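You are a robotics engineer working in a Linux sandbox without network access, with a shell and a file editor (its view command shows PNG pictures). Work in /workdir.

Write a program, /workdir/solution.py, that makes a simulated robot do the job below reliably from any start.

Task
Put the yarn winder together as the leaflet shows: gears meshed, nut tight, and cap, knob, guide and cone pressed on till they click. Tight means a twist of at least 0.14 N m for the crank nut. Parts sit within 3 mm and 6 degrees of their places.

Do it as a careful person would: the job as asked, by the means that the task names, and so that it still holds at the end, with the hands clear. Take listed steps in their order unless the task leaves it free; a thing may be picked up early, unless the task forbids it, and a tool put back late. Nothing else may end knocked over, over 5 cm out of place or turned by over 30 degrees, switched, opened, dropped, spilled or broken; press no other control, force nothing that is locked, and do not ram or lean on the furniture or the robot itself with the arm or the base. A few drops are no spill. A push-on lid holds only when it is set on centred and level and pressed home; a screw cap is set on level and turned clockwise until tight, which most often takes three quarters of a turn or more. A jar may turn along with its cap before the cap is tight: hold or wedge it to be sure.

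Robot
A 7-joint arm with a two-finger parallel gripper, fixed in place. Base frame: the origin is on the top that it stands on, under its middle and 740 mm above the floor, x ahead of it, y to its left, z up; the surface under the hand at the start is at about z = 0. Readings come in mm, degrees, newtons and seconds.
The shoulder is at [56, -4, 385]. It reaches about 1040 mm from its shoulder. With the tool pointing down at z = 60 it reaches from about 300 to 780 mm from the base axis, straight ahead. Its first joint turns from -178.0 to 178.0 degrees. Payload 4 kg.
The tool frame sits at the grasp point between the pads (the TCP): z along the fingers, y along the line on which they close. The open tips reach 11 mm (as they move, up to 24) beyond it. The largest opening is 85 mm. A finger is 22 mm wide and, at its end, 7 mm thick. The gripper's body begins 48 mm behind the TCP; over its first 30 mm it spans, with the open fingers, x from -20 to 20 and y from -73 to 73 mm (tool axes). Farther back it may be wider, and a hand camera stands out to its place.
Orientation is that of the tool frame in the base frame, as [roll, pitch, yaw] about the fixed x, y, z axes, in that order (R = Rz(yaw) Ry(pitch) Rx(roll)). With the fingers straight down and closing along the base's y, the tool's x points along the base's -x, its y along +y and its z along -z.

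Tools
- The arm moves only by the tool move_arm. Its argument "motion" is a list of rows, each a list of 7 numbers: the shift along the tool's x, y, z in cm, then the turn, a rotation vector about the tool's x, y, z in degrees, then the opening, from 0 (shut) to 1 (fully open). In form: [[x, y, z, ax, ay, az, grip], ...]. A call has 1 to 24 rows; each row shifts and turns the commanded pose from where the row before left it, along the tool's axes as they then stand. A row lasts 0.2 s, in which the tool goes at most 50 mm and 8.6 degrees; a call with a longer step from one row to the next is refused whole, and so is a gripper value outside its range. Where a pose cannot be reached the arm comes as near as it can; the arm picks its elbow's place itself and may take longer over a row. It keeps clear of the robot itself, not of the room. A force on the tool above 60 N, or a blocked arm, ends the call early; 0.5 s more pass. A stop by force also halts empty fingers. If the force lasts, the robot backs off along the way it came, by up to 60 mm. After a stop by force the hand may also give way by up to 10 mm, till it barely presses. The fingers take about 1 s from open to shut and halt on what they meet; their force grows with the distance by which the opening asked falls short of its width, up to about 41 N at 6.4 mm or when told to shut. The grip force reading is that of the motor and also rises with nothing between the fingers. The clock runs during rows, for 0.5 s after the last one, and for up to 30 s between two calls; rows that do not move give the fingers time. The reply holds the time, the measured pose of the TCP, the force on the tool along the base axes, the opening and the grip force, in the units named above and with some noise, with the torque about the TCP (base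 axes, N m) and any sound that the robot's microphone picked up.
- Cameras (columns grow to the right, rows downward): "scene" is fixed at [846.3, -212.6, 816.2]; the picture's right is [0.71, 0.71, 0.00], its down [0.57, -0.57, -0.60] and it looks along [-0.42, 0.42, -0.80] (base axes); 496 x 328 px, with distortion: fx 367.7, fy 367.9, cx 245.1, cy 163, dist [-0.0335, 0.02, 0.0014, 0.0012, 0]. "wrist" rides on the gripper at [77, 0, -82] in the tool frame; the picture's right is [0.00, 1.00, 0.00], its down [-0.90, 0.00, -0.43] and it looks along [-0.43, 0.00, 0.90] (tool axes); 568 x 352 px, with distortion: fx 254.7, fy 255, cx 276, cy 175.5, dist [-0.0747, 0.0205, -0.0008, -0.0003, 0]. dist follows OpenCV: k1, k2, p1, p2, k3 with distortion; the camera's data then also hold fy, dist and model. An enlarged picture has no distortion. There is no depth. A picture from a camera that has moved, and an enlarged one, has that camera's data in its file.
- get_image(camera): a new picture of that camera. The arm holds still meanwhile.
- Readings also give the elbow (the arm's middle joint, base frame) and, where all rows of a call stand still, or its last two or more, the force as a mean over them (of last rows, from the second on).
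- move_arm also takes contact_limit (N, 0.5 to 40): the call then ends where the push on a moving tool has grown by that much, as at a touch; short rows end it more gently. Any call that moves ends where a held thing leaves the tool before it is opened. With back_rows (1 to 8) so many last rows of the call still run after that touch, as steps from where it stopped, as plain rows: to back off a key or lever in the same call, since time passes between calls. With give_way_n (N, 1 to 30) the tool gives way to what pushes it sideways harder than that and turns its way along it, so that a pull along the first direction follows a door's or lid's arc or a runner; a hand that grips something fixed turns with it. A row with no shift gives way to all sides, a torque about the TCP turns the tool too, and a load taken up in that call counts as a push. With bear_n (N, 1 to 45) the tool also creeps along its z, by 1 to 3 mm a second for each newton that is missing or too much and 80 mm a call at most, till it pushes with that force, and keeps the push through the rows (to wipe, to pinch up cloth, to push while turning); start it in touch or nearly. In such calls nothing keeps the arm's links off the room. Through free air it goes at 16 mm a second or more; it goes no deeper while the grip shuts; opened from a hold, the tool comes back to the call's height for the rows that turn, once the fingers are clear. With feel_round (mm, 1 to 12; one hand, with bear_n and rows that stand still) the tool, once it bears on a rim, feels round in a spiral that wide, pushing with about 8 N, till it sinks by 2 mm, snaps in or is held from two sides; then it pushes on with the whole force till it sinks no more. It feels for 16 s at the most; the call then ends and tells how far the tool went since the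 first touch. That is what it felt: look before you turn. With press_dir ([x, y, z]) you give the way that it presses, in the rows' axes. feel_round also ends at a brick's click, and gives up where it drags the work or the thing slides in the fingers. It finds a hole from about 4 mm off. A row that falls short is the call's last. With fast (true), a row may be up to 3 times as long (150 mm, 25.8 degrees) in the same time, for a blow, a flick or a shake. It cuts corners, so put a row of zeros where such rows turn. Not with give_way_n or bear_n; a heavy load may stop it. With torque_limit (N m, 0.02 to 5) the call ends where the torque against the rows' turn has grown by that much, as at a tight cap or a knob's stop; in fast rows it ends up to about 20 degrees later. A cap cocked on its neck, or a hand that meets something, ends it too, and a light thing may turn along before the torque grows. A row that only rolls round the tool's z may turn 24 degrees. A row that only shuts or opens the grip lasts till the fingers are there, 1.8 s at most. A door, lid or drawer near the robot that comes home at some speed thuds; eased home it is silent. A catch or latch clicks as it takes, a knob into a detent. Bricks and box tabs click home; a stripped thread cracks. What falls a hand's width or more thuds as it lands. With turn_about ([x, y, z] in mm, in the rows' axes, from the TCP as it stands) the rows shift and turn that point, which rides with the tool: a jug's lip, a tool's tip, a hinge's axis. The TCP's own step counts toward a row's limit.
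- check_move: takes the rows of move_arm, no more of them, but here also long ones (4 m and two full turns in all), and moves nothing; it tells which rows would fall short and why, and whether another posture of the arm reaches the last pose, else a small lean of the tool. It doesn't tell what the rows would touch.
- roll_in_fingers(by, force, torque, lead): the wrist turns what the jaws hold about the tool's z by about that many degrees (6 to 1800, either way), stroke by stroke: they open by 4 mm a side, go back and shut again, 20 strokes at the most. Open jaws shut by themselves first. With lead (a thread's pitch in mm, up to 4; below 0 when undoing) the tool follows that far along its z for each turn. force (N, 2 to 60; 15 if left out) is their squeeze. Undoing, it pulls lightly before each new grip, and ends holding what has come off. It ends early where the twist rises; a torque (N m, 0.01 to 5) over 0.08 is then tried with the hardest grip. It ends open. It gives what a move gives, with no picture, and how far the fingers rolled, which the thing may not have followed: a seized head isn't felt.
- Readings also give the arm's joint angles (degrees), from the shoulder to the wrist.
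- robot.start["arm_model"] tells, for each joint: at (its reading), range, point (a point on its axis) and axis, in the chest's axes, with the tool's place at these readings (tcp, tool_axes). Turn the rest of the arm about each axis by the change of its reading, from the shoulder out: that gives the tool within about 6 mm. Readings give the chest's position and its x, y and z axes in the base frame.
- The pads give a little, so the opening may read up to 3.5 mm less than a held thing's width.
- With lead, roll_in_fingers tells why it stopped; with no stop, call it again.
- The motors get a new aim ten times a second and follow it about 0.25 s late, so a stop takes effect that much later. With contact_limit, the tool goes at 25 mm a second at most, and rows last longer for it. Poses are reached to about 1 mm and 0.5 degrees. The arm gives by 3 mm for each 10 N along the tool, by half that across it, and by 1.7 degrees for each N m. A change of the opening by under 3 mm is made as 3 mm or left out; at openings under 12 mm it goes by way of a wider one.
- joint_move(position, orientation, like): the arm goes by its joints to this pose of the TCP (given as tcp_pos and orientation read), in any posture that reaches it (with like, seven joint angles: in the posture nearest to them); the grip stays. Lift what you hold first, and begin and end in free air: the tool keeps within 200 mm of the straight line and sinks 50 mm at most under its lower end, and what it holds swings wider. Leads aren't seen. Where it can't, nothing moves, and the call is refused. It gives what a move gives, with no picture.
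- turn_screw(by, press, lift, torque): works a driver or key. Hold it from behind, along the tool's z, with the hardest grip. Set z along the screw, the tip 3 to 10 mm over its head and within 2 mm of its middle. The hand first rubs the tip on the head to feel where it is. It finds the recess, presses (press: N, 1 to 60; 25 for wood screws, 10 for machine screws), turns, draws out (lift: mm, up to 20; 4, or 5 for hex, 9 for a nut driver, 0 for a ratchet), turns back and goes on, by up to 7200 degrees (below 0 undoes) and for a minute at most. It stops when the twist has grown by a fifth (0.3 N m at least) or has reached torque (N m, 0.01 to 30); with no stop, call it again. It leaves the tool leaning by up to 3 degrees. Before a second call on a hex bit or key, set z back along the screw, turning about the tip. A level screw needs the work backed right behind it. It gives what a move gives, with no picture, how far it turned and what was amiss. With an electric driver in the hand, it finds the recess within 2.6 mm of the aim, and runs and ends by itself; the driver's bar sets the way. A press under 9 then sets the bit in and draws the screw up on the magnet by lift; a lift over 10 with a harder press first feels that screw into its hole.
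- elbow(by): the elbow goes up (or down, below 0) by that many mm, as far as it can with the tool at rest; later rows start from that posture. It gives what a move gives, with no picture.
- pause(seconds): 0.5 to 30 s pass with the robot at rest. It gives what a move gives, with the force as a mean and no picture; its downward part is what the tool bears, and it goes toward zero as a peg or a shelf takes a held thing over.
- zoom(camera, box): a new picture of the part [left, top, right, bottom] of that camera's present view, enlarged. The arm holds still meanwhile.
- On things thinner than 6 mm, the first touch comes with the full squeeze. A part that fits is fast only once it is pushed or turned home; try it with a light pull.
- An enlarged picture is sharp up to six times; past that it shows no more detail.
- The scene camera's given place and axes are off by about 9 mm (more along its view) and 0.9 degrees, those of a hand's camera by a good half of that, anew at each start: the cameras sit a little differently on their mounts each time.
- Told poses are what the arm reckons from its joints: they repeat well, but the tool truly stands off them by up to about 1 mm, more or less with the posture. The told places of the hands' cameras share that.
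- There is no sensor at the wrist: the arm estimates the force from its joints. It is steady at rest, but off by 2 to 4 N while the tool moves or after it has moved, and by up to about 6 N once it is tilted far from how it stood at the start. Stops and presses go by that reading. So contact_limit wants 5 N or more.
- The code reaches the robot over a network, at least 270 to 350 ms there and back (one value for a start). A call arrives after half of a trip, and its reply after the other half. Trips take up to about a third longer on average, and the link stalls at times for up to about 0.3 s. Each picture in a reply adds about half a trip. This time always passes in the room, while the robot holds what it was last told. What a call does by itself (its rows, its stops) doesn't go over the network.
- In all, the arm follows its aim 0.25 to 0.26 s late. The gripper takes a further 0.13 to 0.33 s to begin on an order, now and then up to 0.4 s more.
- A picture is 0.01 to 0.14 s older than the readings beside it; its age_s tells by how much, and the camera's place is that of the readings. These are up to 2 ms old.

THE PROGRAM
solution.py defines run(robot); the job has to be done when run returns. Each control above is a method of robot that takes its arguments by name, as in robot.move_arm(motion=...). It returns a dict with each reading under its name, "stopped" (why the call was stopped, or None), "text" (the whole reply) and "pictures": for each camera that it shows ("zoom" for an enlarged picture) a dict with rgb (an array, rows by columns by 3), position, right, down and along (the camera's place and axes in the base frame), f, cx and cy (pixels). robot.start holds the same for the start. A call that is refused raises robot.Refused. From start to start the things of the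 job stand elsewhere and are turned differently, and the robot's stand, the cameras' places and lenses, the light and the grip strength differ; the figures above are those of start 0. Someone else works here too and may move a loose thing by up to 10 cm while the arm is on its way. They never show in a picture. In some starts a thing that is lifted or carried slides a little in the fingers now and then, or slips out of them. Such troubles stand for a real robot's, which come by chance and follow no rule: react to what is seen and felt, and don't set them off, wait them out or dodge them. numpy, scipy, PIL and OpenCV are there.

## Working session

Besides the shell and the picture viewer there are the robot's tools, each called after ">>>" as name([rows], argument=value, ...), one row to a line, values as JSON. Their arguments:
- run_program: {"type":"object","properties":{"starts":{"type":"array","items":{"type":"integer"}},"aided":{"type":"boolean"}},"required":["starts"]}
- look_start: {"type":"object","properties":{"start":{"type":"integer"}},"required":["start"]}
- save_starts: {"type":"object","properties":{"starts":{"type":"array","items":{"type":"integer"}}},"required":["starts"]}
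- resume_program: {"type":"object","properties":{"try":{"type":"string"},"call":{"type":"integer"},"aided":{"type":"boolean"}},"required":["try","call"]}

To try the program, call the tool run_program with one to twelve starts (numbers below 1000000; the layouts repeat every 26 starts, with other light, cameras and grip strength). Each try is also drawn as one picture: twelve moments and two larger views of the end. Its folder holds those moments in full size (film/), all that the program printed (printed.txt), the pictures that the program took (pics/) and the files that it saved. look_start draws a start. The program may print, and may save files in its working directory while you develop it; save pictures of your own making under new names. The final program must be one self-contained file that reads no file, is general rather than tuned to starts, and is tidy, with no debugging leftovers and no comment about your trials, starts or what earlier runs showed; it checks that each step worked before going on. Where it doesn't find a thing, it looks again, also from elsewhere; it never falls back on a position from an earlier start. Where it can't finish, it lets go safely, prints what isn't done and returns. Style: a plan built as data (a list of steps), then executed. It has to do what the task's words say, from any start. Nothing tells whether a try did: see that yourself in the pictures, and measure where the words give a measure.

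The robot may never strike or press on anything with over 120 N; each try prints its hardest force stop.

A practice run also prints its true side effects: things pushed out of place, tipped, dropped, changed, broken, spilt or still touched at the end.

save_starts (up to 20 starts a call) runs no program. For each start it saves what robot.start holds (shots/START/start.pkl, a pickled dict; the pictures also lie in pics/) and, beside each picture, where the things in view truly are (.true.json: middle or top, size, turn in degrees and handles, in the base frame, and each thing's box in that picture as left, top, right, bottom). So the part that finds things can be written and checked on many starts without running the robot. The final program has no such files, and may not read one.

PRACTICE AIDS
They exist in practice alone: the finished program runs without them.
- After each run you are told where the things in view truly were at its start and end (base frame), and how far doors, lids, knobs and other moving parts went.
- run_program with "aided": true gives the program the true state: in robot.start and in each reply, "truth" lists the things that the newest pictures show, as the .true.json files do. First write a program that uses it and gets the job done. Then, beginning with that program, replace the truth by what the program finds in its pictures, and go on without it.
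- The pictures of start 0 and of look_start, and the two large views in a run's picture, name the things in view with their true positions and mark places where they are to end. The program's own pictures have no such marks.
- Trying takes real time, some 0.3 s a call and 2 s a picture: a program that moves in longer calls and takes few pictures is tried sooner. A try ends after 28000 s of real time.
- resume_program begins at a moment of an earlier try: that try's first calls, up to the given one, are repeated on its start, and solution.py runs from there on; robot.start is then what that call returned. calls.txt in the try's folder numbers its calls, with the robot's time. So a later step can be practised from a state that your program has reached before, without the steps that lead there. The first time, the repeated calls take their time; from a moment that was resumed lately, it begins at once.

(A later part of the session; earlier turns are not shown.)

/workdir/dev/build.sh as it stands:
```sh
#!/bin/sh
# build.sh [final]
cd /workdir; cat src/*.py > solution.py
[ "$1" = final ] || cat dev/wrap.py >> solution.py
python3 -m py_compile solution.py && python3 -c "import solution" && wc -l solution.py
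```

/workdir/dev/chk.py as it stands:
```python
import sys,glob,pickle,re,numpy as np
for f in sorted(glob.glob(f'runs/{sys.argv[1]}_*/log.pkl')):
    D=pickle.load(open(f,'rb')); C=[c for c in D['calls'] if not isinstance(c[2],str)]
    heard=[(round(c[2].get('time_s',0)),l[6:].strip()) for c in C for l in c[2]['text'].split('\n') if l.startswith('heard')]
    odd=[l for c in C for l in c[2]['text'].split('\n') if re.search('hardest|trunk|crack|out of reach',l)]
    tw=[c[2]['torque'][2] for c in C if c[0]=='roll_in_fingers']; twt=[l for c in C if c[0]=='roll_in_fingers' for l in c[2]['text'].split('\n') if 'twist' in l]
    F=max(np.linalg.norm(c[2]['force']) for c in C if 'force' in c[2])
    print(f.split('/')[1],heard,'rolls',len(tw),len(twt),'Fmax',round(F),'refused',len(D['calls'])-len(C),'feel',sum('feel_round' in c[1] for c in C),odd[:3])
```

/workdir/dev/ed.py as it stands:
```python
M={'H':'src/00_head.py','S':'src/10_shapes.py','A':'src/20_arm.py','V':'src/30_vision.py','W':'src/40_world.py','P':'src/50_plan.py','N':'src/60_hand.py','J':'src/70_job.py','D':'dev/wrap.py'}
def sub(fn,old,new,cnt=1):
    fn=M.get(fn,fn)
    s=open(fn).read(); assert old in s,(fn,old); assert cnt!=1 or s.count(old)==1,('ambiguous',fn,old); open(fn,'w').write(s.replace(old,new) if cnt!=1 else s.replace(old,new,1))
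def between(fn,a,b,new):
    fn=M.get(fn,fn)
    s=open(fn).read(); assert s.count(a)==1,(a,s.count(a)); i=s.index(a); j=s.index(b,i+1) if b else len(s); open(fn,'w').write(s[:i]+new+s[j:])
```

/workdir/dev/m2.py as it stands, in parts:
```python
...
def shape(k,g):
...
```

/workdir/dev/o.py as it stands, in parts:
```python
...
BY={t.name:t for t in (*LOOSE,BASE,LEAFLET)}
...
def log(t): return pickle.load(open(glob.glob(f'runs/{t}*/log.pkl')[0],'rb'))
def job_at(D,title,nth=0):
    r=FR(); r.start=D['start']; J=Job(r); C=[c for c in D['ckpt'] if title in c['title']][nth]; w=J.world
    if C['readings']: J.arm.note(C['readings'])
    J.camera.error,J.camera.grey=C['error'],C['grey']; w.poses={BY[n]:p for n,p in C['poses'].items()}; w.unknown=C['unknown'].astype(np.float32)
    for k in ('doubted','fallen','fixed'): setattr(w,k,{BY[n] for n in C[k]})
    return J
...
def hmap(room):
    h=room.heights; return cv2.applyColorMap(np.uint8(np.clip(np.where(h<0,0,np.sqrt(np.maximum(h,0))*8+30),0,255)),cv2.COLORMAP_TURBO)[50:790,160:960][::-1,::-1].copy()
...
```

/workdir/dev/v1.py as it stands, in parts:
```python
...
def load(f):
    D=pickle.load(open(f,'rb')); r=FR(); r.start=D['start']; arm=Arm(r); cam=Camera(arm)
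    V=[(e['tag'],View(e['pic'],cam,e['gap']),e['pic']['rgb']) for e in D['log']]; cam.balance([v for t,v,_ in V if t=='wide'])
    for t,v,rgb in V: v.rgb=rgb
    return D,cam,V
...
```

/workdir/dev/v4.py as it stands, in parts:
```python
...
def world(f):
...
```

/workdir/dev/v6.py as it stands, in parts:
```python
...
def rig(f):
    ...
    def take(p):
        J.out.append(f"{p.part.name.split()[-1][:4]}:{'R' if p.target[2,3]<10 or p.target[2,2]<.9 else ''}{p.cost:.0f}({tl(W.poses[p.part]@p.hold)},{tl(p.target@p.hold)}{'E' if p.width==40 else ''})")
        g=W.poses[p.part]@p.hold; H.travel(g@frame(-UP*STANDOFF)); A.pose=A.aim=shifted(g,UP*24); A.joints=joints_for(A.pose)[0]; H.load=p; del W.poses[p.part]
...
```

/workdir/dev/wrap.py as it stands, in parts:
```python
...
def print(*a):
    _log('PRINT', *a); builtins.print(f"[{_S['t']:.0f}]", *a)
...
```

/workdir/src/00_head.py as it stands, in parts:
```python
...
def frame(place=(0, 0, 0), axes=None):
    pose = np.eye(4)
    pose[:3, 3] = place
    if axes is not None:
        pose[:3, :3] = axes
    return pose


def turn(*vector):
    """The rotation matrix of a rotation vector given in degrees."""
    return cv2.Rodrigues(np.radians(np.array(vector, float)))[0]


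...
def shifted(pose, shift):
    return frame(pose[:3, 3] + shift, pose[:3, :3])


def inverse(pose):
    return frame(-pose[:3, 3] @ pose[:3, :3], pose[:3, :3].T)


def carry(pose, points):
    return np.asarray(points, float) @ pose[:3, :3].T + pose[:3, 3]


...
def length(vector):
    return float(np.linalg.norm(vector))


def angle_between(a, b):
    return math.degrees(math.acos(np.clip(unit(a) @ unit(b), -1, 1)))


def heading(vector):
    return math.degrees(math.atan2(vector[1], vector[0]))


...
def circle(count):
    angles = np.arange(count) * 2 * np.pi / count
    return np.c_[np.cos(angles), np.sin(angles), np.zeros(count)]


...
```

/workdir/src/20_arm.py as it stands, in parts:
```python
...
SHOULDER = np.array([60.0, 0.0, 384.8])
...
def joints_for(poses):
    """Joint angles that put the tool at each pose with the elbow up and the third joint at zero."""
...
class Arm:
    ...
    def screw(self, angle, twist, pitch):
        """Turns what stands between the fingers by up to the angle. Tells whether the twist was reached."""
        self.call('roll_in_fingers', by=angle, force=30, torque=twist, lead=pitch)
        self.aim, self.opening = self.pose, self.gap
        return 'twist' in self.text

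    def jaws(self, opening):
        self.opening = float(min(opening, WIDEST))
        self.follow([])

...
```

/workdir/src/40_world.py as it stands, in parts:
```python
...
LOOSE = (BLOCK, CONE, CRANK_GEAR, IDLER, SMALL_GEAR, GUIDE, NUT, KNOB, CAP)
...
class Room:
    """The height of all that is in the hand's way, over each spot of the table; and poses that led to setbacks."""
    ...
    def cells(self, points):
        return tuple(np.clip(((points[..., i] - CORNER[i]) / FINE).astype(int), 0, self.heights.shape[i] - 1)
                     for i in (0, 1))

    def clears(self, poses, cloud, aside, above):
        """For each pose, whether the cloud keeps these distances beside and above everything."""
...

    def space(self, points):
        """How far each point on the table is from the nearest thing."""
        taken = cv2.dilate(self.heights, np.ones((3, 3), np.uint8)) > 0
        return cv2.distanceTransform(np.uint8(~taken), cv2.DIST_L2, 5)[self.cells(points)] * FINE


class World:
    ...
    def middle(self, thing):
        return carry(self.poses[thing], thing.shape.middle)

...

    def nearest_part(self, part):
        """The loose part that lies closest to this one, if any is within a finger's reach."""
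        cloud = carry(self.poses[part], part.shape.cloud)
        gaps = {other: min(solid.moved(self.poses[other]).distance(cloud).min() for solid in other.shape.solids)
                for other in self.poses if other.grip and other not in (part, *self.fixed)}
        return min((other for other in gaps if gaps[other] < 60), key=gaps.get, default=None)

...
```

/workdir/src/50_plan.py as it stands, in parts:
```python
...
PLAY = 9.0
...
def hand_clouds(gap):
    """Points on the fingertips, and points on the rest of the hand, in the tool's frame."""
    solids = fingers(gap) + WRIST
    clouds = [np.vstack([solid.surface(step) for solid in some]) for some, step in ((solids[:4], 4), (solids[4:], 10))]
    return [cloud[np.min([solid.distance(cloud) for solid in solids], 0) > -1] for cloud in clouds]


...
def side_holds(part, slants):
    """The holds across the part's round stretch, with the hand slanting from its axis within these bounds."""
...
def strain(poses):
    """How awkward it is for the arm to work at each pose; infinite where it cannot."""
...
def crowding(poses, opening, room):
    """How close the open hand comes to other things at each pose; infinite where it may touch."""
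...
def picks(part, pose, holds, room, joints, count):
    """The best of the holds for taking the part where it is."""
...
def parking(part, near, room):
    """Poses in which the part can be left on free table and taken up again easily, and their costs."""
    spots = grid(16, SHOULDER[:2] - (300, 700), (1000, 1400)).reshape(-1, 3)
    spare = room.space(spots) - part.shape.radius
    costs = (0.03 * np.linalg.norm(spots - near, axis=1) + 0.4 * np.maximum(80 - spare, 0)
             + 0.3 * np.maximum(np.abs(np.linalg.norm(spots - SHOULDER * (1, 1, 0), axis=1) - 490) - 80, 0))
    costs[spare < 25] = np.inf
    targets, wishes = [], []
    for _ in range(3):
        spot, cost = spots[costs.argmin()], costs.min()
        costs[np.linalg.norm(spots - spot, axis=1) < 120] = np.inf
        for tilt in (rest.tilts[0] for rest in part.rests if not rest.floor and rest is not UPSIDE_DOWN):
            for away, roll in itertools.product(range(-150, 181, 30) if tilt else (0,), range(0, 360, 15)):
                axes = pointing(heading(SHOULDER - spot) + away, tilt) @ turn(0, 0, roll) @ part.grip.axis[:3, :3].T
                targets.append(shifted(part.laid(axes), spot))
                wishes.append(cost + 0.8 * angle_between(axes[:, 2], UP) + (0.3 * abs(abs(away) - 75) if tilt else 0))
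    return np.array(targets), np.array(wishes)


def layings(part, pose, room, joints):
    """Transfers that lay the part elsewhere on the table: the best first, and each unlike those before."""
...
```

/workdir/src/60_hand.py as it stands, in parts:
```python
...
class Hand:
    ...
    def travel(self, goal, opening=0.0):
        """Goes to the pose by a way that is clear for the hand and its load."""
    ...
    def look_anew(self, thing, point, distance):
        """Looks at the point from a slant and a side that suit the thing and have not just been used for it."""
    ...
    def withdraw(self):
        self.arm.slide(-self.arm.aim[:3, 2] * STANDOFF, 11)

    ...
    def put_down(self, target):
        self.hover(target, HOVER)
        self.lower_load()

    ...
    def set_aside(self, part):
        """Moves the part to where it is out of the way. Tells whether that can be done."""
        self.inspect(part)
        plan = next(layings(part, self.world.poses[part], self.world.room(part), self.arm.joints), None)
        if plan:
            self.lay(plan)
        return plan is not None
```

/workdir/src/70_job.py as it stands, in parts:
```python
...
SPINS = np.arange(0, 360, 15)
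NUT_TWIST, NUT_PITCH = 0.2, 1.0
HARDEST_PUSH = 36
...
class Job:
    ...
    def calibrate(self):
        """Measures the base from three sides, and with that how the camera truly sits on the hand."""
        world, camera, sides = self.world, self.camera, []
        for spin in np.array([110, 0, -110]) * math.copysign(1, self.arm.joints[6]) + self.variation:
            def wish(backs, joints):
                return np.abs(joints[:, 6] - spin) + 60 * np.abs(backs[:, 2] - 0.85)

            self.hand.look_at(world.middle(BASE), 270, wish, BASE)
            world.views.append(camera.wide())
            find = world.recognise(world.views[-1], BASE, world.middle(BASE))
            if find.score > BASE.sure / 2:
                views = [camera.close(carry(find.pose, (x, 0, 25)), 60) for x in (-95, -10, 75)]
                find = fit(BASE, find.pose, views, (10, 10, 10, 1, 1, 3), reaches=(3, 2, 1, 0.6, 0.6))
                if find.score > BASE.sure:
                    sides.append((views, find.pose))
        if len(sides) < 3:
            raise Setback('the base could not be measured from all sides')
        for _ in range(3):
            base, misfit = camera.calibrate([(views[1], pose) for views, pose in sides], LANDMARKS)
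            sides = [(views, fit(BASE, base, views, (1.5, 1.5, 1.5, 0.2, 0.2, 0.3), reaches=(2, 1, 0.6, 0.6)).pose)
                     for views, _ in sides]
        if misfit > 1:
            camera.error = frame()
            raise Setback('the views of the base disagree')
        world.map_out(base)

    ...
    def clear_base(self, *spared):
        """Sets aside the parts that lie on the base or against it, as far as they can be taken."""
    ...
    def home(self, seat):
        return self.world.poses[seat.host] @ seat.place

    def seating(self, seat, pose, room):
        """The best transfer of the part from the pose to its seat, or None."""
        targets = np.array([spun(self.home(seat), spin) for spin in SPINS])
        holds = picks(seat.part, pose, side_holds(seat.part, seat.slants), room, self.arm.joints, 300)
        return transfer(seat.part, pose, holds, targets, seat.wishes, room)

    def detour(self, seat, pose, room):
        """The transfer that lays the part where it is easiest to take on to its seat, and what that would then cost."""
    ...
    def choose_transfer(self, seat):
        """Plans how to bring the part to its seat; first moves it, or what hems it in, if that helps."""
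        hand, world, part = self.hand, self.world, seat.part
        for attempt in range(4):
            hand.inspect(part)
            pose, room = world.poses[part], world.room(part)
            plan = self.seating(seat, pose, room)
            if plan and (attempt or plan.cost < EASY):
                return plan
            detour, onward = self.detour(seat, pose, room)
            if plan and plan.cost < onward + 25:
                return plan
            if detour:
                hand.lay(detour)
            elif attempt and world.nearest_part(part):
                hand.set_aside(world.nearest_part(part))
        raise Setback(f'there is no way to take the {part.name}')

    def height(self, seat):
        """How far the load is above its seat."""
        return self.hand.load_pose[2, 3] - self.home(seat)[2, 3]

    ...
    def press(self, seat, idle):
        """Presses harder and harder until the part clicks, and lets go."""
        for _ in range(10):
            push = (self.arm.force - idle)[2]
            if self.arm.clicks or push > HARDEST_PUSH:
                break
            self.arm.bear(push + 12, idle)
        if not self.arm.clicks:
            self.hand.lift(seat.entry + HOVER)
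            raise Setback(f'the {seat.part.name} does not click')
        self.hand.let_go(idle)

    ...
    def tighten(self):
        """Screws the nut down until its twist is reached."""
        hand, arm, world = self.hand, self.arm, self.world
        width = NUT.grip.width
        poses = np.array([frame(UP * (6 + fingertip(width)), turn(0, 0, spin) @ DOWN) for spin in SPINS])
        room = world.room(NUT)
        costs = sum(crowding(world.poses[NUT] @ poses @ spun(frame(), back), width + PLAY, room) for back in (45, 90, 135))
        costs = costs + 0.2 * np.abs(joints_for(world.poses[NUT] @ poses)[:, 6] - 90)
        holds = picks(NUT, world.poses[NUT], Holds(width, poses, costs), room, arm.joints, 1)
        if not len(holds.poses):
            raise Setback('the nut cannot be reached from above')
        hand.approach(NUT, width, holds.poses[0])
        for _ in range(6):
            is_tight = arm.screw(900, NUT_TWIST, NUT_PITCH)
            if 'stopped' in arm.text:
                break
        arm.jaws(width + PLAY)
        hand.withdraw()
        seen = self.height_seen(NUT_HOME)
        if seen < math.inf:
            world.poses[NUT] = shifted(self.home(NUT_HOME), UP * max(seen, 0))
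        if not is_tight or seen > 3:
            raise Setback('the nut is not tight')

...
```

>>> resume_program(try="runs/024_start17", call=161, aided=true)

```text
start 17: the program ran to its end; ended at 516 s after 7 calls; force stops 0; side effects: none; picture: runs/029_start17/film.png
truly, at the start (base frame, mm): small gear middle [557.0, 43.0, 27.0], turned 92.0 degrees; idler gear middle [277.0, -85.0, 12.0], turned 78.0 degrees; crank gear middle [413.0, -164.0, 13.0], turned 33.0 degrees; crank nut middle [625.0, -82.0, 8.0], turned -32.0 degrees; axle cap middle [623.0, -305.0, 8.0], turned 102.0 degrees; crank knob middle [601.0, -147.0, 9.0], turned -51.0 degrees; yarn guide middle [766.0, -247.0, 69.0], turned -29.0 degrees; winding cone middle [467.0, -200.0, 39.0], turned 105.0 degrees
truly, at the end (base frame, mm): small gear middle [442.0, -25.0, 45.0], turned 74.0 degrees; idler gear middle [474.0, -57.0, 30.0], turned 150.0 degrees; crank gear middle [522.0, -105.0, 31.0], turned -36.0 degrees; crank nut middle [522.0, -105.0, 50.0], turned -32.0 degrees; axle cap middle [623.0, -305.0, 8.0], turned 102.0 degrees; crank knob middle [601.0, -147.0, 9.0], turned -51.0 degrees; yarn guide middle [766.0, -247.0, 69.0], turned -29.0 degrees; winding cone middle [467.0, -200.0, 39.0], turned 105.0 degrees; peg block middle [723.0, -223.0, 17.0], turned -29.0 degrees; leaflet middle [667.0, 144.0, 133.0], turned -45.0 degrees
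[-29.0]
0.28 487.9 ['fingers rolled: 2.0', 'strokes: 2', 'stopped: the twist at the wrist rose to the torque asked for'] [-32.0]
0.28 501.2 ['fingers rolled: 2.0', 'strokes: 2', 'stopped: the twist at the wrist rose to the torque asked for'] [-32.0]
0.4 515.0 ['fingers rolled: 1.0', 'strokes: 2', 'stopped: the twist at the wrist rose to the torque asked for'] [-32.0]
```

```bash
cd /workdir
cat > /tmp/e.py <<'EOF'
exec(open('dev/ed.py').read())
sub('J','NUT_TWIST, NUT_PITCH = 0.2, 1.0','NUT_PITCH, SNUG_TWIST, TIGHT_TWIST = 1.0, 0.2, 0.28')
between('J','''        for _ in range(6):
            is_tight''','        arm.jaws(width + PLAY)\n        hand.withdraw()\n        seen','''        for _ in range(6):
            is_tight = arm.screw(900, SNUG_TWIST, NUT_PITCH)
            if 'stopped' in arm.text:
                break
        if is_tight:
            arm.screw(30, TIGHT_TWIST, NUT_PITCH)
''')
sub('J','''        for _ in range(10):
            push = (self.arm.force - idle)[2]
            if self.arm.clicks or push > HARDEST_PUSH:''','''        for _ in range(20):
            push = (self.arm.force - idle)[2]
            if self.arm.clicks or push > HARDEST_PUSH or self.height(seat) < -8:''')
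sub('J','"""Screws the nut down until its twist is reached."""','"""Runs the nut down until it is snug, nips it tight, and checks by sight that it is down."""')
EOF
python3 /tmp/e.py; cat dev/v4.py dev/v7.py; cat > /tmp/q.py <<'EOF'
exec(open('dev/o.py').read())
import json
seen=set()
for f in sorted(glob.glob('runs/02[234]_*/log.pkl')):
    s=int(f.split('start')[1].split('/')[0])%26
    if s in seen: continue
    seen.add(s); D=pickle.load(open(f,'rb')); C=[c for c in D['ckpt'] if 'small gear' in c['title']]
    if not C: continue
    P=C[0]['poses']; B=inverse(P['base'])
    print(s,'robot',carry(B,SHOULDER)[:2].round(),round(heading(P['base'][:3,0])),' '.join(f"{n.split()[-1][:4]}{carry(B@P[n],BY[n].shape.middle)[:2].round().astype(int)}" for n in [t.name for t in LOOSE]+['leaflet'] if n in P))
EOF
OMP_NUM_THREADS=1 python3 /tmp/q.py | sed 's/\[ */[/g; s/  */ /g'
```

```text
# offline planner check on survey data
import sys; sys.path.insert(0,'dev')
from v2 import *
import v1
exec(open('src/50_plan.py').read(),v1.__dict__); from v1 import *
def world(f):
    D,cam,V,W,wides=prep(f); c='out/cachew_'+f[9:16]+'.pkl'
    if os.path.exists(c):
        P,W.unknown=pickle.load(open(c,'rb')); W.poses.update({BY[n]:p for n,p in P.items()}); W.doubted=set(); return D,cam,W
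    for th in LOOSE:
        best=Find()
        if th is BLOCK:
            for v in wides:
                for p in W.sightings(v,th):
                    if length(p-D['truth']['yarn guide']['centre'])<120: best=max(best,W.recognise(v,th,p),key=lambda a:a.score)
        elif th.name in D['truth']:
            for v in [v for t,v,_ in V if t==th.name]+wides:
                p=np.array(D['truth'][th.name]['centre'])
                if v.shows(p[None])[0] and best.score<.25: best=max(best,W.recognise(v,th,p),key=lambda a:a.score)
            if best.score<.25 and th is not CONE: best=Find(frame(p*(1,1,0)+UP*th.rests[0].floor))
        if best.pose is not None: W.poses[th]=best.pose; W.doubted.discard(th)
    for v in wides: W.carve(v)
    pickle.dump(({t.name:p for t,p in W.poses.items() if t in LOOSE},W.unknown),open(c,'wb'))
    return D,cam,W
SE=[(SMALL_GEAR,SPINDLE@frame(UP*18),0),(IDLER,AXLE@frame(UP*18),0),(CRANK_GEAR,CRANK@frame(UP*18),0),(NUT,CRANK@frame(UP*48.7),0),(CAP,AXLE@frame(UP*43.2),45),(KNOB,None,72),(GUIDE,SOCKET@frame(UP*16.7),80),(CONE,SPINDLE@frame(UP*58),90)]
def aside(W,th,J):
    room=W.room(th); pose=W.poses[th]; tg=parking(th,W.middle(th),room)
    for H in [side_holds(th,(0,180))]+([end_holds(th)] if th.grip.ends else []):
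        T=transfer(th,pose,picks(th,pose,H,room,J,60),*tg,room)
        if T: return T
def tl(p): return round(angle_between(p[:3,2],-UP))
if __name__=='__main__':
  ims=[]
  for f in FILES:
    D,cam,W=world(f); out=[]; t0=time.time(); J=np.array([30,30,0,90,0,60,0.])
    h=W.room().heights; ims.append(cv2.applyColorMap(np.uint8(np.clip(np.where(h<0,0,np.sqrt(np.maximum(h,0))*11+30),0,255)),cv2.COLORMAP_TURBO)[100:740,200:1000][::-2,::-2])
    if CONE in W.poses and PLATE.moved(W.poses[BASE]).distance(carry(W.poses[CONE],CONE.shape.cloud)*(1,1,0)+UP*5).min()<8:
        T=aside(W,CONE,J)
        out.append('ASIDE '+(f'{T.cost:.0f}' if T else 'FAIL'))
        if T: W.poses[CONE]=T.target
    for th,pl,ms in SE:
        seat=W.poses[BASE]@pl if pl is not None else W.poses[CRANK_GEAR]@CRANK_PIN
        tg=np.array([spun(seat,a) for a in range(0,360,15)]); a=np.abs(wrapped(np.arange(0,360,15)+(45 if th is CRANK_GEAR else 0)))
        wi={CRANK_GEAR:a*.2,GUIDE:np.where(a%180,40,a/30)}.get(th,a*0.)
        s=th.name.split()[-1][:4]+':'
        if th not in W.poses: out.append(s+'?'); W.poses[th]=seat; continue
        for k in range(3):
            room=W.room(th); pose=W.poses[th]
            T=transfer(th,pose,picks(th,pose,side_holds(th,(54 if th is GUIDE else 0,ms)),room,J,300),tg,wi,room)
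            if T and (k or T.cost<80): s+=f'{T.cost:.0f}({tl(pose@T.hold)},{tl(T.target@T.hold)})'; break
            R=aside(W,th,J)
            if not R: s+='FAIL'; break
            s+=f'R{R.cost:.0f}({tl(pose@R.hold)},{tl(R.target@R.hold)}{"E" if R.width==40 else ""})>'; W.poses[th]=R.target
        W.poses[th]=T.target if T else seat; out.append(s)
    print(f[14:16],' '.join(out),f'{time.time()-t0:.0f}s',flush=True)
  mont(ims,4,'out/a.png')
# random falls, offline
import sys; sys.path.insert(0,'dev')
from v6 import *
SEATS=[st.arguments[0] for st in PLAN if st.action is Job.mount]
def one(arg):
    f,k,seed=arg; rng=np.random.default_rng(seed); J=rig(f); W=J.world; seat=SEATS[k]; th=seat.part; t0=time.time()
    if th not in W.poses: return None
    W.unknown[np.linalg.norm(W.ground-W.middle(BASE),axis=-1)<170]=BARE
    if CONE in W.poses and th is not CONE and PLATE.moved(W.poses[BASE]).distance(carry(W.poses[CONE],CONE.shape.cloud)*(1,1,0)).min()<8: del W.poses[CONE]
    for s in SEATS[:k]: W.poses[s.part]=spun(J.home(s),-45 if s.part is CRANK_GEAR else 0); W.fixed.add(s.part)
    a,b=W.middle(th),J.home(seat)[:3,3]; room=W.room(th)
    rests=[r for r in th.rests if not r.floor or th is CONE]; rest=rests[rng.integers(len(rests))] if th not in (SMALL_GEAR,GUIDE,KNOB) else rests[0 if th is KNOB else -1]
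    for _ in range(500):
        p=(a+(b-a)*rng.uniform()**.5+rng.normal(0,35,3))*(1,1,0); R=th.resting(rest); pose=shifted(R[rng.integers(len(R))],p)
        pts=carry(pose,th.shape.cloud)
        if (room.heights[room.cells(pts)]<pts[:,2]).all(): break
    else: return None
    W.poses[th]=pose; sp=room.space(pts).min()
    try: mount(J,seat); res='ok'
    except Setback as e: res=f'FAIL[{e}]'
    return f"{f[14:16]},{k},{seed} {th.name} tilt{angle_between(pose[:3,2],UP):.0f} at{p[:2].round()} gap{sp:.0f} {res} {' '.join(J.out)} {time.time()-t0:.0f}s"
if __name__=='__main__':
    from multiprocessing import Pool
    if ',' in sys.argv[1]:
        A=[([f for f in FILES if f[14:16]==a.split(',')[0]][0],int(a.split(',')[1]),int(a.split(',')[2])) for a in sys.argv[1:]]
    else: A=[(f,int(k),int(sys.argv[2])+i) for k in sys.argv[1] for i,f in enumerate(FILES)]
    with Pool(2) as p:
        for s in p.imap(one,A):
            if s: print(s,flush=True)
0 robot [-364. -245.] 0 bloc[248 43] cone[109 108] gear[-28 -144] gear[-361 35] gear[59 119] guid[297 47] nut[-5 118] knob[120 -114] cap[300 -69] leaf[-15 264]
10 robot [-364. -297.] 0 bloc[242 84] cone[183 -93] gear[7 -153] gear[-215 35] gear[-84 -167] guid[292 81] nut[190 -167] knob[306 -183] cap[-23 116] leaf[-9 276]
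13 robot [-431. -255.] -45 bloc[292 33] cone[-54 -46] gear[-221 39] gear[-243 -103] gear[-142 -134] guid[344 32] nut[261 -110] knob[127 81] cap[181 -77] leaf[-3 282]
14 robot [-365. -294.] 0 bloc[313 17] cone[123 22] gear[-241 -71] gear[31 -121] gear[-244 70] guid[364 24] nut[290 -152] knob[120 -98] cap[-143 -123] leaf[-81 264]
2 robot [-466. -295.] 0 bloc[281 -60] cone[76 72] gear[-108 -140] gear[-254 20] gear[-163 102] guid[327 -35] nut[53 132] knob[123 120] cap[5 -80] leaf[3 276]
21 robot [281. -253.] -135 bloc[300 -12] cone[-100 -26] gear[-144 -177] gear[-331 -91] gear[-214 -7] guid[342 16] nut[67 110] knob[19 -150] cap[18 107] leaf[-21 253]
23 robot [-334. -252.] -45 bloc[272 25] cone[193 -91] gear[-240 14] gear[-60 -218] gear[98 120] guid[322 27] nut[393 -64] knob[188 126] cap[271 188] leaf[-3 282]
25 robot [-366. -294.] 0 bloc[294 -5] cone[267 -49] gear[-138 -118] gear[-296 47] gear[-19 109] guid[342 -23] nut[45 -143] knob[313 204] cap[-6 -91] leaf[-24 264]
3 robot [-415. -296.] 0 bloc[283 62] cone[142 -72] gear[-283 34] gear[-35 107] gear[-175 -44] guid[334 59] nut[41 116] knob[356 -32] cap[131 105] leaf[-3 282]
4 robot [-516. -294.] 0 bloc[299 71] cone[120 -186] gear[-248 -187] gear[-67 -189] gear[-248 57] guid[350 76] nut[-51 54] knob[-9 106] cap[4 -120] leaf[12 264]
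7 robot [283. -252.] -135 bloc[293 62] cone[218 85] gear[-212 -41] gear[-365 155] gear[-49 108] guid[334 30] nut[-53 -120] knob[56 121] cap[22 -96] leaf[-12 264]
8 robot [-316. -295.] 0 bloc[288 45] cone[128 24] gear[-34 -115] gear[-53 96] gear[-326 72] guid[336 31] nut[255 -106] knob[421 -159] cap[86 -95] leaf[-24 264]
11 robot [-365. -296.] 0 bloc[286 13] cone[-39 -194] gear[-121 109] gear[-300 179] gear[-142 -156] guid[334 0] nut[155 -93] knob[51 129] cap[271 -203] leaf[-3 282]
12 robot [-515. -245.] 0 bloc[225 63] cone[114 -137] gear[-71 -121] gear[-281 155] gear[-375 -23] guid[276 61] nut[5 96] knob[249 -79] cap[181 -126] leaf[-6 246]
15 robot [-466. -294.] 0 bloc[287 57] cone[159 50] gear[-165 -174] gear[-264 42] gear[-323 156] guid[334 78] nut[39 -114] knob[142 -66] cap[134 96] leaf[51 246]
16 robot [-416. -293.] 0 bloc[229 54] cone[314 -203] gear[-249 -118] gear[-196 121] gear[-280 72] guid[280 57] nut[-272 73] knob[33 -114] cap[78 -90] leaf[-6 282]
6 robot [-416. -244.] 0 bloc[241 32] cone[397 -100] gear[-81 -181] gear[-230 -44] gear[-47 -79] guid[290 18] nut[174 -89] knob[32 -161] cap[240 -82] leaf[53 234]
9 robot [-516. -293.] 0 bloc[261 63] cone[86 -92] gear[-189 -249] gear[-310 127] gear[-90 97] guid[312 62] nut[-7 139] knob[113 96] cap[148 -26] leaf[-3 282]
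1 robot [-466. -245.] 0 bloc[226 23] cone[67 -112] gear[-21 99] gear[-205 -29] gear[-118 -109] guid[277 19] nut[385 -50] knob[250 -276] cap[98 -153] leaf[-39 270]
17 robot [-331. -254.] -45 bloc[291 60] cone[94 -107] gear[33 -119] gear[-119 -159] gear[-12 129] guid[341 74] nut[125 89] knob[154 28] cap[280 -68] leaf[3 282]
18 robot [-464. -295.] 0 bloc[236 54] cone[126 -26] gear[-172 -134] gear[-62 -108] gear[-297 12] guid[286 64] nut[156 -150] knob[-10 -234] cap[64 -152] leaf[75 240]
19 robot [-465. -245.] 0 bloc[296 65] cone[248 -56] gear[-90 -188] gear[-372 -6] gear[-172 60] guid[348 66] nut[64 -170] knob[-41 -77] cap[49 87] leaf[-6 276]
20 robot [-467. -243.] 0 bloc[272 15] cone[57 105] gear[-336 -49] gear[-131 114] gear[-193 -20] guid[323 16] nut[342 -179] knob[-90 -124] cap[201 -218] leaf[3 288]
22 robot [-415. -295.] 0 bloc[274 62] cone[54 50] gear[-181 -121] gear[-311 22] gear[-26 -73] guid[325 68] nut[-100 -119] knob[-51 -165] cap[192 -244] leaf[21 258]
24 robot [-374. -238.] -91 bloc[215 -47] cone[77 -51] gear[-144 -150] gear[-266 -45] gear[-250 155] guid[260 -73] nut[271 81] knob[443 24] cap[-26 -76] leaf[134 264]
5 robot [-415. -247.] 0 bloc[234 101] cone[62 -146] gear[-324 -14] gear[-227 94] gear[-18 75] guid[284 105] nut[289 -14] knob[-17 -101] cap[6 -151] leaf[-3 283]
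```

```bash
cd /workdir && cat > dev/v8.py <<'EOF'
# synthetic layouts, offline: v8.py FROM TO  | v8.py seed,seed,
exec(open('dev/o.py').read())
import os
def tl(p): return round(angle_between(p[:3,2],-UP))
if not os.path.exists('out/worlds.pkl'):
    WS={}
    for f in sorted(glob.glob('runs/02[234]_*/log.pkl')):
        D=pickle.load(open(f,'rb')); C=[c for c in D['ckpt'] if 'small gear' in c['title']]
        if C and len(C[0]['poses'])==11: WS[int(f.split('start')[1].split('/')[0])%26]=dict(start=D['start'],ckpt=C[:1])
    pickle.dump(WS,open('out/worlds.pkl','wb'))
WS=pickle.load(open('out/worlds.pkl','rb')); KEYS=sorted(WS)
REL={t:[inverse(w['ckpt'][0]['poses']['base'])@w['ckpt'][0]['poses'][t.name] for w in WS.values()] for t in LOOSE}
def rig(D):
    J=job_at(D,''); W=J.world; H=J.hand; A=J.arm; A.aim=A.pose; J.stat=dict(t=0,n=0,cpu=0); J.out=[]
    def swing(pose,joints): J.stat['t']+=1.5+np.abs(joints-A.joints).max()/19; J.stat['n']+=1; A.pose=A.aim=pose; A.joints=joints; return False
    def go(*poses): A.pose=A.aim=poses[-1]; A.joints=joints_for(A.pose)[0]; return False
    A.swing,A.go=swing,go; A.text=''; A.gap=99
    H.inspect=lambda t:H.look_anew(t,W.middle(t),NEAR)
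    def take(p):
        J.out.append(f"{p.part.name.split()[-1][:4]}:{'R' if p.target[2,3]<10 or p.target[2,2]<.9 else ''}{p.cost:.0f}({tl(W.poses[p.part]@p.hold)},{tl(p.target@p.hold)}{'E' if p.width==40 else ''})")
        g=W.poses[p.part]@p.hold; H.travel(g@frame(-UP*STANDOFF)); A.pose=A.aim=shifted(g,UP*24); A.joints=joints_for(A.pose)[0]; H.load=p; del W.poses[p.part]
    def put(t,h=24):
        H.travel(shifted(t,UP*h)@H.load.hold); W.poses[H.load.part]=t; A.pose=A.aim=t@H.load.hold@frame(-UP*STANDOFF); A.joints=joints_for(A.pose)[0]; H.load=None
    H.take=take; H.put_down=put
    return J
def scatter(seed):
    rng=np.random.default_rng(seed); J=rig(WS[KEYS[seed%len(KEYS)]]); W=J.world; B=W.poses[BASE]
    L=carry(inverse(B),W.ground); inside=(L[...,0]>-330)&(L[...,0]<480)&(L[...,1]>-330)&(L[...,1]<215)
    W.unknown[inside&(W.unknown<140)]=BARE
    keep=[BLOCK,GUIDE]+([CONE] if rng.uniform()<.25 else [])
    for t in LOOSE:
        if t not in keep: del W.poses[t]
    for t in LOOSE:
        if t in keep: continue
        room=W.room()
        for _ in range(999):
            r=REL[t][rng.integers(len(REL[t]))]; m=carry(r,t.shape.middle)*(1,1,0)
            p=B@frame(m+rng.normal(0,35,3)*(1,1,0),turn(0,0,rng.uniform(0,360)))@shifted(r,-m); pts=carry(p,t.shape.cloud)[::5]
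            if length((p[:3,3]-SHOULDER)[:2])<900 and length((p[:3,3]-SHOULDER)[:2])>230 and (cv2.dilate(room.heights,np.ones((9,9),np.uint8))[room.cells(pts)]<0).all(): break
        W.poses[t]=p
    return J
def mount(J,seat):
    J.clear_base(seat.part); T=J.choose_transfer(seat); J.hand.take(T); J.hand.put_down(T.target,seat.entry+15)
def one(seed):
    J=scatter(seed); W=J.world; t0=time.time()
    for st in PLAN:
        if st.action is not Job.mount: continue
        seat=st.arguments[0]; th=seat.part
        for k in range(2):
            try: mount(J,seat); break
            except Setback as e:
                J.out.append(f'FAIL{k}[{e}]'); W.snags.append(J.hand.goal)
                if J.hand.load: W.poses[J.hand.load.part]=J.hand.load.source; J.hand.load=None
                if k and len(sys.argv)==2: cv2.imwrite('out/a.png',hmap(W.room())); print(W.middle(th),J.arm.joints); return ' '.join(J.out)
        else: W.poses[th]=J.home(seat)
        W.fixed.add(th)
    return f"{seed} {' '.join(o for o in J.out if not o.endswith('(0,0)'))} | t{J.stat['t']:.0f} {time.time()-t0:.0f}s"
if __name__=='__main__':
    from multiprocessing import Pool
    with Pool(2) as p:
        for s in p.imap(one,range(int(sys.argv[1]),int(sys.argv[2])) if len(sys.argv)>2 else eval(sys.argv[1])): print(s,flush=True)
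EOF
OMP_NUM_THREADS=1 timeout 570 python3 dev/v8.py 0 78 > out/v8.txt; wc -l out/v8.txt; grep FAIL out/v8.txt; tail -5 out/v8.txt
```

```text
78 out/v8.txt
33 gear:R29(18,18) FAIL0[there is no way to take the crank nut] FAIL1[there is no way to take the crank nut] cap:50(18,18) knob:R83(10,10E) knob:R83(0,0E) knob:R83(10,5E) knob:R41(36,54) FAIL0[there is no way to take the crank knob] guid:26(54,54) cone:R143(30,1) cone:66(53,60) | t305 36s
59 cap:51(18,18) knob:R100(0,0E) knob:R85(0,0E) knob:R87(0,0E) knob:R83(0,0E) FAIL0[there is no way to take the crank knob] knob:R88(18,18) knob:R86(0,0E) knob:R85(10,5E) knob:R82(5,5E) FAIL1[there is no way to take the crank knob] guid:17(54,54) cone:R132(30,1) cone:40(44,49) | t299 44s
73 knob:R39(36,54) guid:23(54,54) cone:R121(31,1) cone:51(17,75) | t219 23s
74 gear:R53(36,36) knob:R88(1,0) knob:58(36,54) guid:11(54,54) cone:40(35,51) | t194 7s
75 gear:R51(18,18) knob:R94(10,5E) knob:62(36,54) guid:16(54,54) cone:87(52,71) | t203 11s
76 knob:43(27,63) guid:6(54,54) cone:31(45,41) | t134 6s
77 cap:38(18,18) knob:40(17,72) guid:7(53,54) cone:62(39,73) | t166 6s
```

```bash
cd /workdir && cat > /tmp/q.py <<'EOF'
exec(open('dev/v8.py').read().split("if __name__")[0])
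ims=[]
for seed,th in ((33,NUT),(59,KNOB)):
    J=scatter(seed); W=J.world; print(seed,KEYS[seed%len(KEYS)],W.middle(th),W.middle(BASE),{t.name:W.middle(t).round() for t in LOOSE})
    im=hmap(W.room()); p=W.middle(th); cv2.circle(im,(int(799-((p[1]-CORNER[1])/2-160)),int(739-((p[0]-CORNER[0])/2-50))),14,(255,255,255)); ims.append(im)
mont(ims,2,'out/a.png')
EOF
OMP_NUM_THREADS=1 python3 /tmp/q.py; grep -c "knob:R.*knob:R" out/v8.txt; grep "knob:R.*knob:R" out/v8.txt | cut -c1-200
```

```text
33 7 [ 134.36 -224.29    7.58] [445.71  28.06  28.  ] {'peg block': array([ 274., -230.,   16.]), 'winding cone': array([ 263., -102.,   27.]), 'crank gear': array([369., 250.,  13.]), 'idler gear': array([789., 114.,  12.]), 'small gear': array([462., 222.,  27.]), 'yarn guide': array([ 222., -236.,   70.]), 'crank nut': array([ 134., -224.,    8.]), 'crank knob': array([440., 151.,   8.]), 'axle cap': array([278., 103.,   7.])}
59 7 [  87.99 -282.79    8.51] [445.71  28.06  28.  ] {'peg block': array([ 274., -230.,   16.]), 'winding cone': array([248., -17.,  41.]), 'crank gear': array([346., 247.,  13.]), 'idler gear': array([584., 173.,  12.]), 'small gear': array([674., 181.,  27.]), 'yarn guide': array([ 222., -236.,   70.]), 'crank nut': array([ 447., -108.,    8.]), 'crank knob': array([  88., -283.,    9.]), 'axle cap': array([306.,  40.,   7.])}
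5
7 cap:49(36,36) knob:R99(18,18) knob:R34(36,54) guid:64(54,54) cone:R165(24,19) cone:57(53,67) | t240 16s
21 knob:R92(10,10E) knob:R84(10,5E) knob:R57(27,63) guid:23(54,54) cone:R119(26,1) cone:60(17,79) | t228 21s
33 gear:R29(18,18) FAIL0[there is no way to take the crank nut] FAIL1[there is no way to take the crank nut] cap:50(18,18) knob:R83(10,10E) knob:R83(0,0E) knob:R83(10,5E) knob:R41(36,54) FAIL0[there i
47 nut:28(18,18) knob:R100(10,5E) knob:R53(27,63) guid:23(54,54) cone:R108(0,1) cone:70(23,79) | t232 14s
59 cap:51(18,18) knob:R100(0,0E) knob:R85(0,0E) knob:R87(0,0E) knob:R83(0,0E) FAIL0[there is no way to take the crank knob] knob:R88(18,18) knob:R86(0,0E) knob:R85(10,5E) knob:R82(5,5E) FAIL1[there is
```

View /workdir/out/a.png

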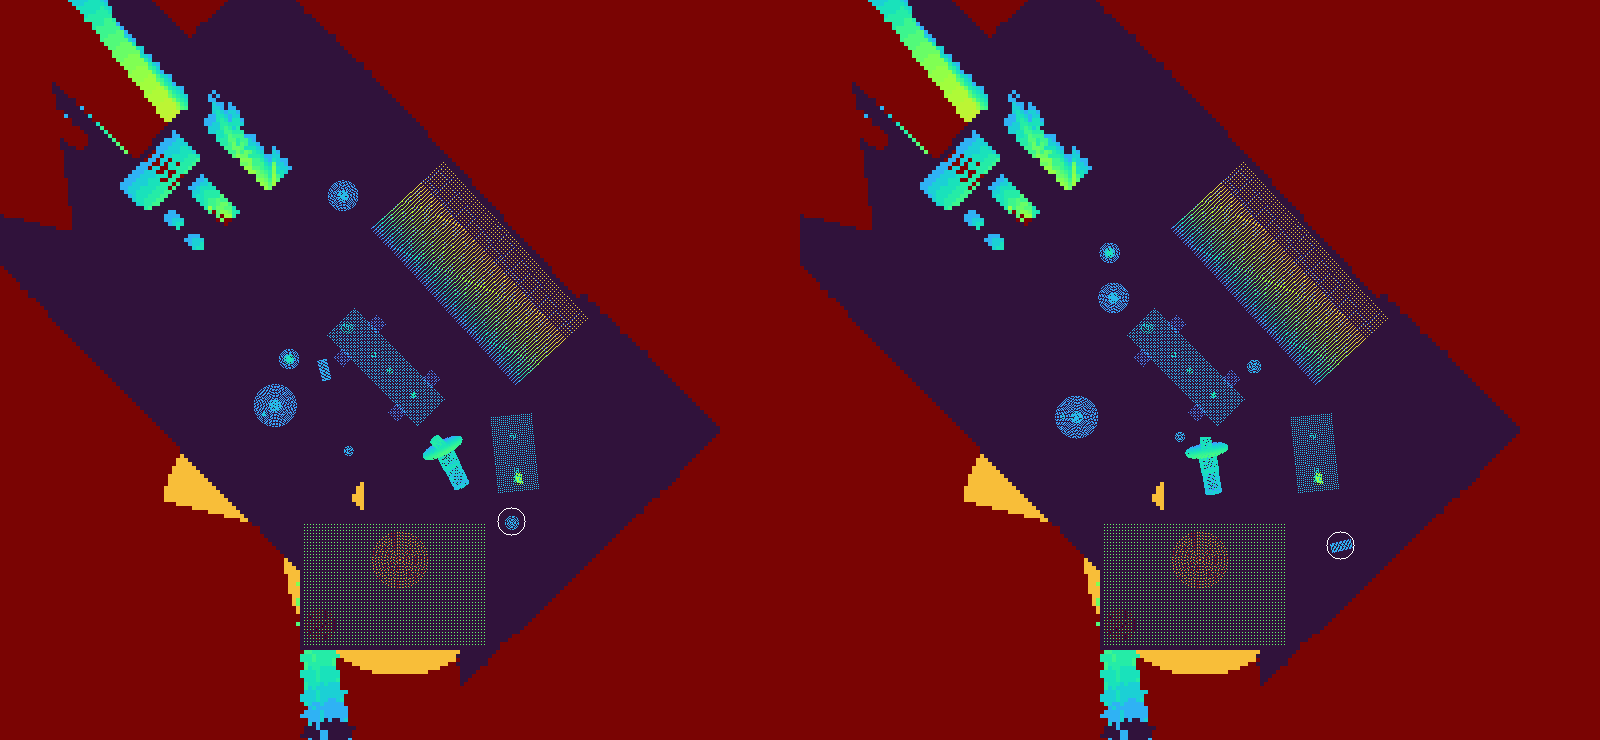

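```bash
cd /workdir && cat > /tmp/q.py <<'EOF'
exec(open('dev/v8.py').read().split("if __name__")[0])
J=scatter(59); W=J.world
SE=[st.arguments[0] for st in PLAN if st.action is Job.mount]
for s in SE[:5]: mount(J,s); W.fixed.add(s.part)
seat=SE[5]; print(J.home(seat)[:3,3])
for k in range(3):
    pose,room=W.poses[KNOB],W.room(KNOB); print('knob',pose[:3,3],pose[:3,2],heading(pose[:3,2])-heading(SHOULDER-pose[:3,3]))
    H=picks(KNOB,pose,side_holds(KNOB,seat.slants),room,J.arm.joints,300); print(' picks',len(H.poses),sorted({tl(h) for h in H.poses}))
    allh=side_holds(KNOB,seat.slants); P=J.home(seat)@allh.poses; c=strain(P); ok=np.isfinite(c); c[ok]+=crowding(P[ok],26,room); print(' seatable slants',sorted({tl(h) for h in allh.poses[np.isfinite(c)]}))
    for plan in itertools.islice(layings(KNOB,pose,room,J.arm.joints),12):
        on=J.seating(seat,plan.target,room); print('   ',round(plan.cost),plan.target[:3,3].round(),plan.target[:3,2],on and round(on.cost))
    d,_=J.detour(seat,pose,room); J.hand.lay(d)
EOF
OMP_NUM_THREADS=1 python3 /tmp/q.py
```

```text
[362.09 -26.85  28.  ]
knob [  83.25 -263.37    8.5 ] [ 0.24 -0.97  0.  ] -171.3138742685827
 picks 0 []
 seatable slants [0, 18, 36, 45]
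    101 [ 235. -381.    8.] [-0.93 -0.37  0.  ] None
    104 [ 364. -369.    8.] [-0.99 -0.13  0.  ] None
    104 [ 336. -390.    8.] [0.38 0.92 0.  ] None
    107 [ 196. -385.    8.] [ 0.99 -0.14  0.  ] None
    108 [ 204. -404.    8.] [0.62 0.79 0.  ] None
    108 [ 314. -475.    8.] [-0.9  -0.44  0.  ] None
    111 [ 324. -375.    8.] [0.99 0.13 0.  ] None
    111 [ 352. -354.    8.] [-0.38 -0.92  0.  ] None
    114 [ 285. -501.    8.] [0.56 0.83 0.  ] None
    114 [ 276. -483.    8.] [ 1.   -0.07  0.  ] None
    116 [ 219. -368.    8.] [-0.14 -0.99  0.  ] None
    118 [ 232. -400.    8.] [-0.79  0.62  0.  ] None
knob [ 234.56 -380.54    8.5 ] [-0.93 -0.37  0.  ] -272.73811551066365
 picks 0 []
 seatable slants [0, 18, 36, 45]
    82 [ 345. -426.    8.] [-0.85 -0.52  0.  ] None
    85 [ 204. -404.    8.] [0.62 0.79 0.  ] None
    86 [ 318. -454.    8.] [0.48 0.88 0.  ] None
    93 [ 346. -446.    8.] [-0.88  0.48  0.  ] None
    94 [ 196. -385.    8.] [ 0.99 -0.14  0.  ] None
    94 [ 232. -400.    8.] [-0.79  0.62  0.  ] None
    95 [ 308. -437.    8.] [1.   0.03 0.  ] None
    98 [ 219. -368.    8.] [-0.14 -0.99  0.  ] None
    98 [ 435. -407.    8.] [0.27 0.96 0.  ] None
    102 [ 327. -416.    8.] [ 0.03 -1.    0.  ] None
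    104 [ 454. -374.    8.] [-0.71 -0.7   0.  ] None
    114 [ 454. -402.    8.] [-0.7   0.71  0.  ] None
knob [ 345.04 -425.53    8.5 ] [-0.85 -0.52  0.  ] -272.2379344447548
 picks 0 []
 seatable slants [0, 18, 36, 45]
    81 [ 235. -381.    8.] [-0.93 -0.37  0.  ] None
    82 [ 318. -454.    8.] [0.48 0.88 0.  ] None
    88 [ 204. -404.    8.] [0.62 0.79 0.  ] None
    89 [ 346. -446.    8.] [-0.88  0.48  0.  ] None
    91 [ 308. -437.    8.] [1.   0.03 0.  ] None
    95 [ 435. -407.    8.] [0.27 0.96 0.  ] None
    96 [ 454. -374.    8.] [-0.71 -0.7   0.  ] None
    97 [ 196. -385.    8.] [ 0.99 -0.14  0.  ] None
    97 [ 232. -400.    8.] [-0.79  0.62  0.  ] None
    98 [ 327. -416.    8.] [ 0.03 -1.    0.  ] None
    101 [ 219. -368.    8.] [-0.14 -0.99  0.  ] None
    107 [ 459. -393.    8.] [-0.96  0.27  0.  ] None
```

```bash
cd /workdir && cat > /tmp/q.py <<'EOF'
exec(open('dev/v8.py').read().split("if __name__")[0])
J=scatter(59); W=J.world
SE=[st.arguments[0] for st in PLAN if st.action is Job.mount]
for s in SE[:5]: mount(J,s); W.fixed.add(s.part)
seat=SE[5]
pose,room=W.poses[KNOB],W.room(KNOB); d,_=J.detour(seat,pose,room); J.hand.lay(d); pose=W.poses[KNOB]; print(pose)
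H=side_holds(KNOB,seat.slants); P=pose@H.poses; s=strain(P); ok=np.isfinite(s); print(ok.sum())
c=crowding(P[ok],26,room); print(np.isfinite(c).sum())
tips,body=hand_clouds(26)
print(room.clears(P[ok],tips,2,1.3).sum(),room.clears(P[ok],body,8,5).sum(),room.clears(P[ok],body-UP*STANDOFF,8,5).sum())
empty=Room(np.full_like(W.unknown,BARE),[],[]); print(empty.clears(P[ok],tips,2,1.3).sum(),np.isfinite(crowding(P[ok],26,empty)).sum())
print(np.sort([carry(p,tips)[:,2].min() for p in P[ok]])[::-1][:20])
im=hmap(room); p=W.middle(KNOB); cv2.circle(im,(int(799-((p[1]-CORNER[1])/2-160)),int(739-((p[0]-CORNER[0])/2-50))),14,(255,255,255)); cv2.imwrite('out/a.png',im)
EOF
OMP_NUM_THREADS=1 python3 /tmp/q.py
```

```text
[[  -0.      0.37   -0.93  234.56]
 [  -0.     -0.93   -0.37 -380.54]
 [  -1.      0.      0.      8.5 ]
 [   0.      0.      0.      1.  ]]
1240
0
42 11 7
42 39
[5.51 5.51 5.51 5.51 3.89 3.89 3.89 3.89 3.61 3.61 3.61 3.61 3.61 3.61 3.15 3.15 3.15 3.15 2.38 2.38]
```

```bash
cd /workdir && cat > /tmp/e.py <<'EOF'
exec(open('dev/ed.py').read())
between('W','    def space(self, points):','        return cv2.distanceTransform','''    def space(self, points, height=0):
        """How far each point on the table is from the nearest thing over this height."""
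        taken = cv2.dilate(self.heights, np.ones((3, 3), np.uint8)) > height
''')
between('P','    spare = room.space(spots) - part','    costs[spare < 25]','''    spare, headroom = room.space(spots) - part.shape.radius, room.space(spots, 200)
    reach = np.linalg.norm(spots - SHOULDER * (1, 1, 0), axis=1)
    costs = (0.03 * np.linalg.norm(spots - near, axis=1) + 0.4 * np.maximum(80 - spare, 0)
             + 0.12 * np.maximum(290 - headroom, 0) + 0.3 * np.maximum(np.abs(reach - 490) - 80, 0))
''')
sub('P','''    for _ in range(3):
        spot, cost = spots[costs.argmin()], costs.min()
        costs[np.linalg.norm(spots - spot, axis=1) < 120] = np.inf''','''    for _ in range(4):
        spot, cost = spots[costs.argmin()], costs.min()
        costs[np.linalg.norm(spots - spot, axis=1) < 150] = np.inf''')
EOF
python3 /tmp/e.py; OMP_NUM_THREADS=1 timeout 570 python3 dev/v8.py '[7,21,33,47,59,73,85,99,111,125]' 2>&1 | cut -c1-250
```

```text
7 cap:49(36,36) knob:R103(18,18) knob:R56(27,63) guid:64(54,54) cone:R181(24,19) cone:69(53,67) | t254 29s
21 knob:R98(10,10E) knob:94(36,54) guid:23(54,54) cone:R130(26,1) cone:56(53,45) | t190 22s
gear:2(0,0) gear:R40(18,18) gear:22(0,0) gear:18(0,0) FAIL0[there is no way to take the crank nut] FAIL1[there is no way to take the crank nut]
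47 nut:28(18,18) knob:R106(10,5E) knob:103(36,54) guid:23(54,54) cone:R117(0,1) cone:47(44,60) | t196 17s
59 cap:51(18,18) knob:R115(0,15E) knob:R69(36,54) guid:14(54,54) cone:R139(30,1) cone:49(17,75) | t233 17s
73 knob:R48(27,63) guid:23(54,54) cone:R126(31,1) cone:37(35,57) | t201 17s
85 cone:R128(15,1) knob:R136(10,5E) knob:100(27,63) guid:17(54,54) cone:52(46,54) | t240 13s
99 cap:72(36,36) knob:R107(0,15E) knob:107(36,54) guid:23(54,54) cone:R130(28,1) cone:43(44,54) | t213 15s
111 gear:R39(18,18) knob:R95(20,5E) knob:R57(27,63) guid:64(54,54) cone:R128(15,1) cone:52(46,54) | t222 20s
125 knob:96(36,54) guid:23(54,54) cone:75(20,68) | t152 12s
[ 134.36 -224.29    7.58] [-18.93  30.76   0.   132.08  33.51  43.07  19.01]
```

```bash
cd /workdir && cat > /tmp/e.py <<'EOF'
exec(open('dev/ed.py').read())
sub('W','''    def nearest_part(self, part):
        """The loose part that lies closest to this one, if any is within a finger's reach."""''','''    def nearest_part(self, part, reach):
        """The loose part that lies closest to this one, if any is within the reach."""''')
sub('W','if gaps[other] < 60)','if gaps[other] < reach)')
sub('J','''            elif attempt and world.nearest_part(part):
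                hand.set_aside(world.nearest_part(part))''','''            elif attempt and (neighbour := world.nearest_part(part, 60 + 40 * self.setbacks)):
                hand.set_aside(neighbour)''')
sub('dev/v8.py','''        for k in range(2):
            try''','''        for k in range(3):
            J.setbacks=k
            try''')
sub('dev/v8.py','if k and len','if k==2 and len')
EOF
python3 /tmp/e.py; dev/build.sh; (OMP_NUM_THREADS=1 nohup python3 dev/v8.py 130 290 > out/v8.txt 2>&1 &)
```

```text
1989 solution.py
```

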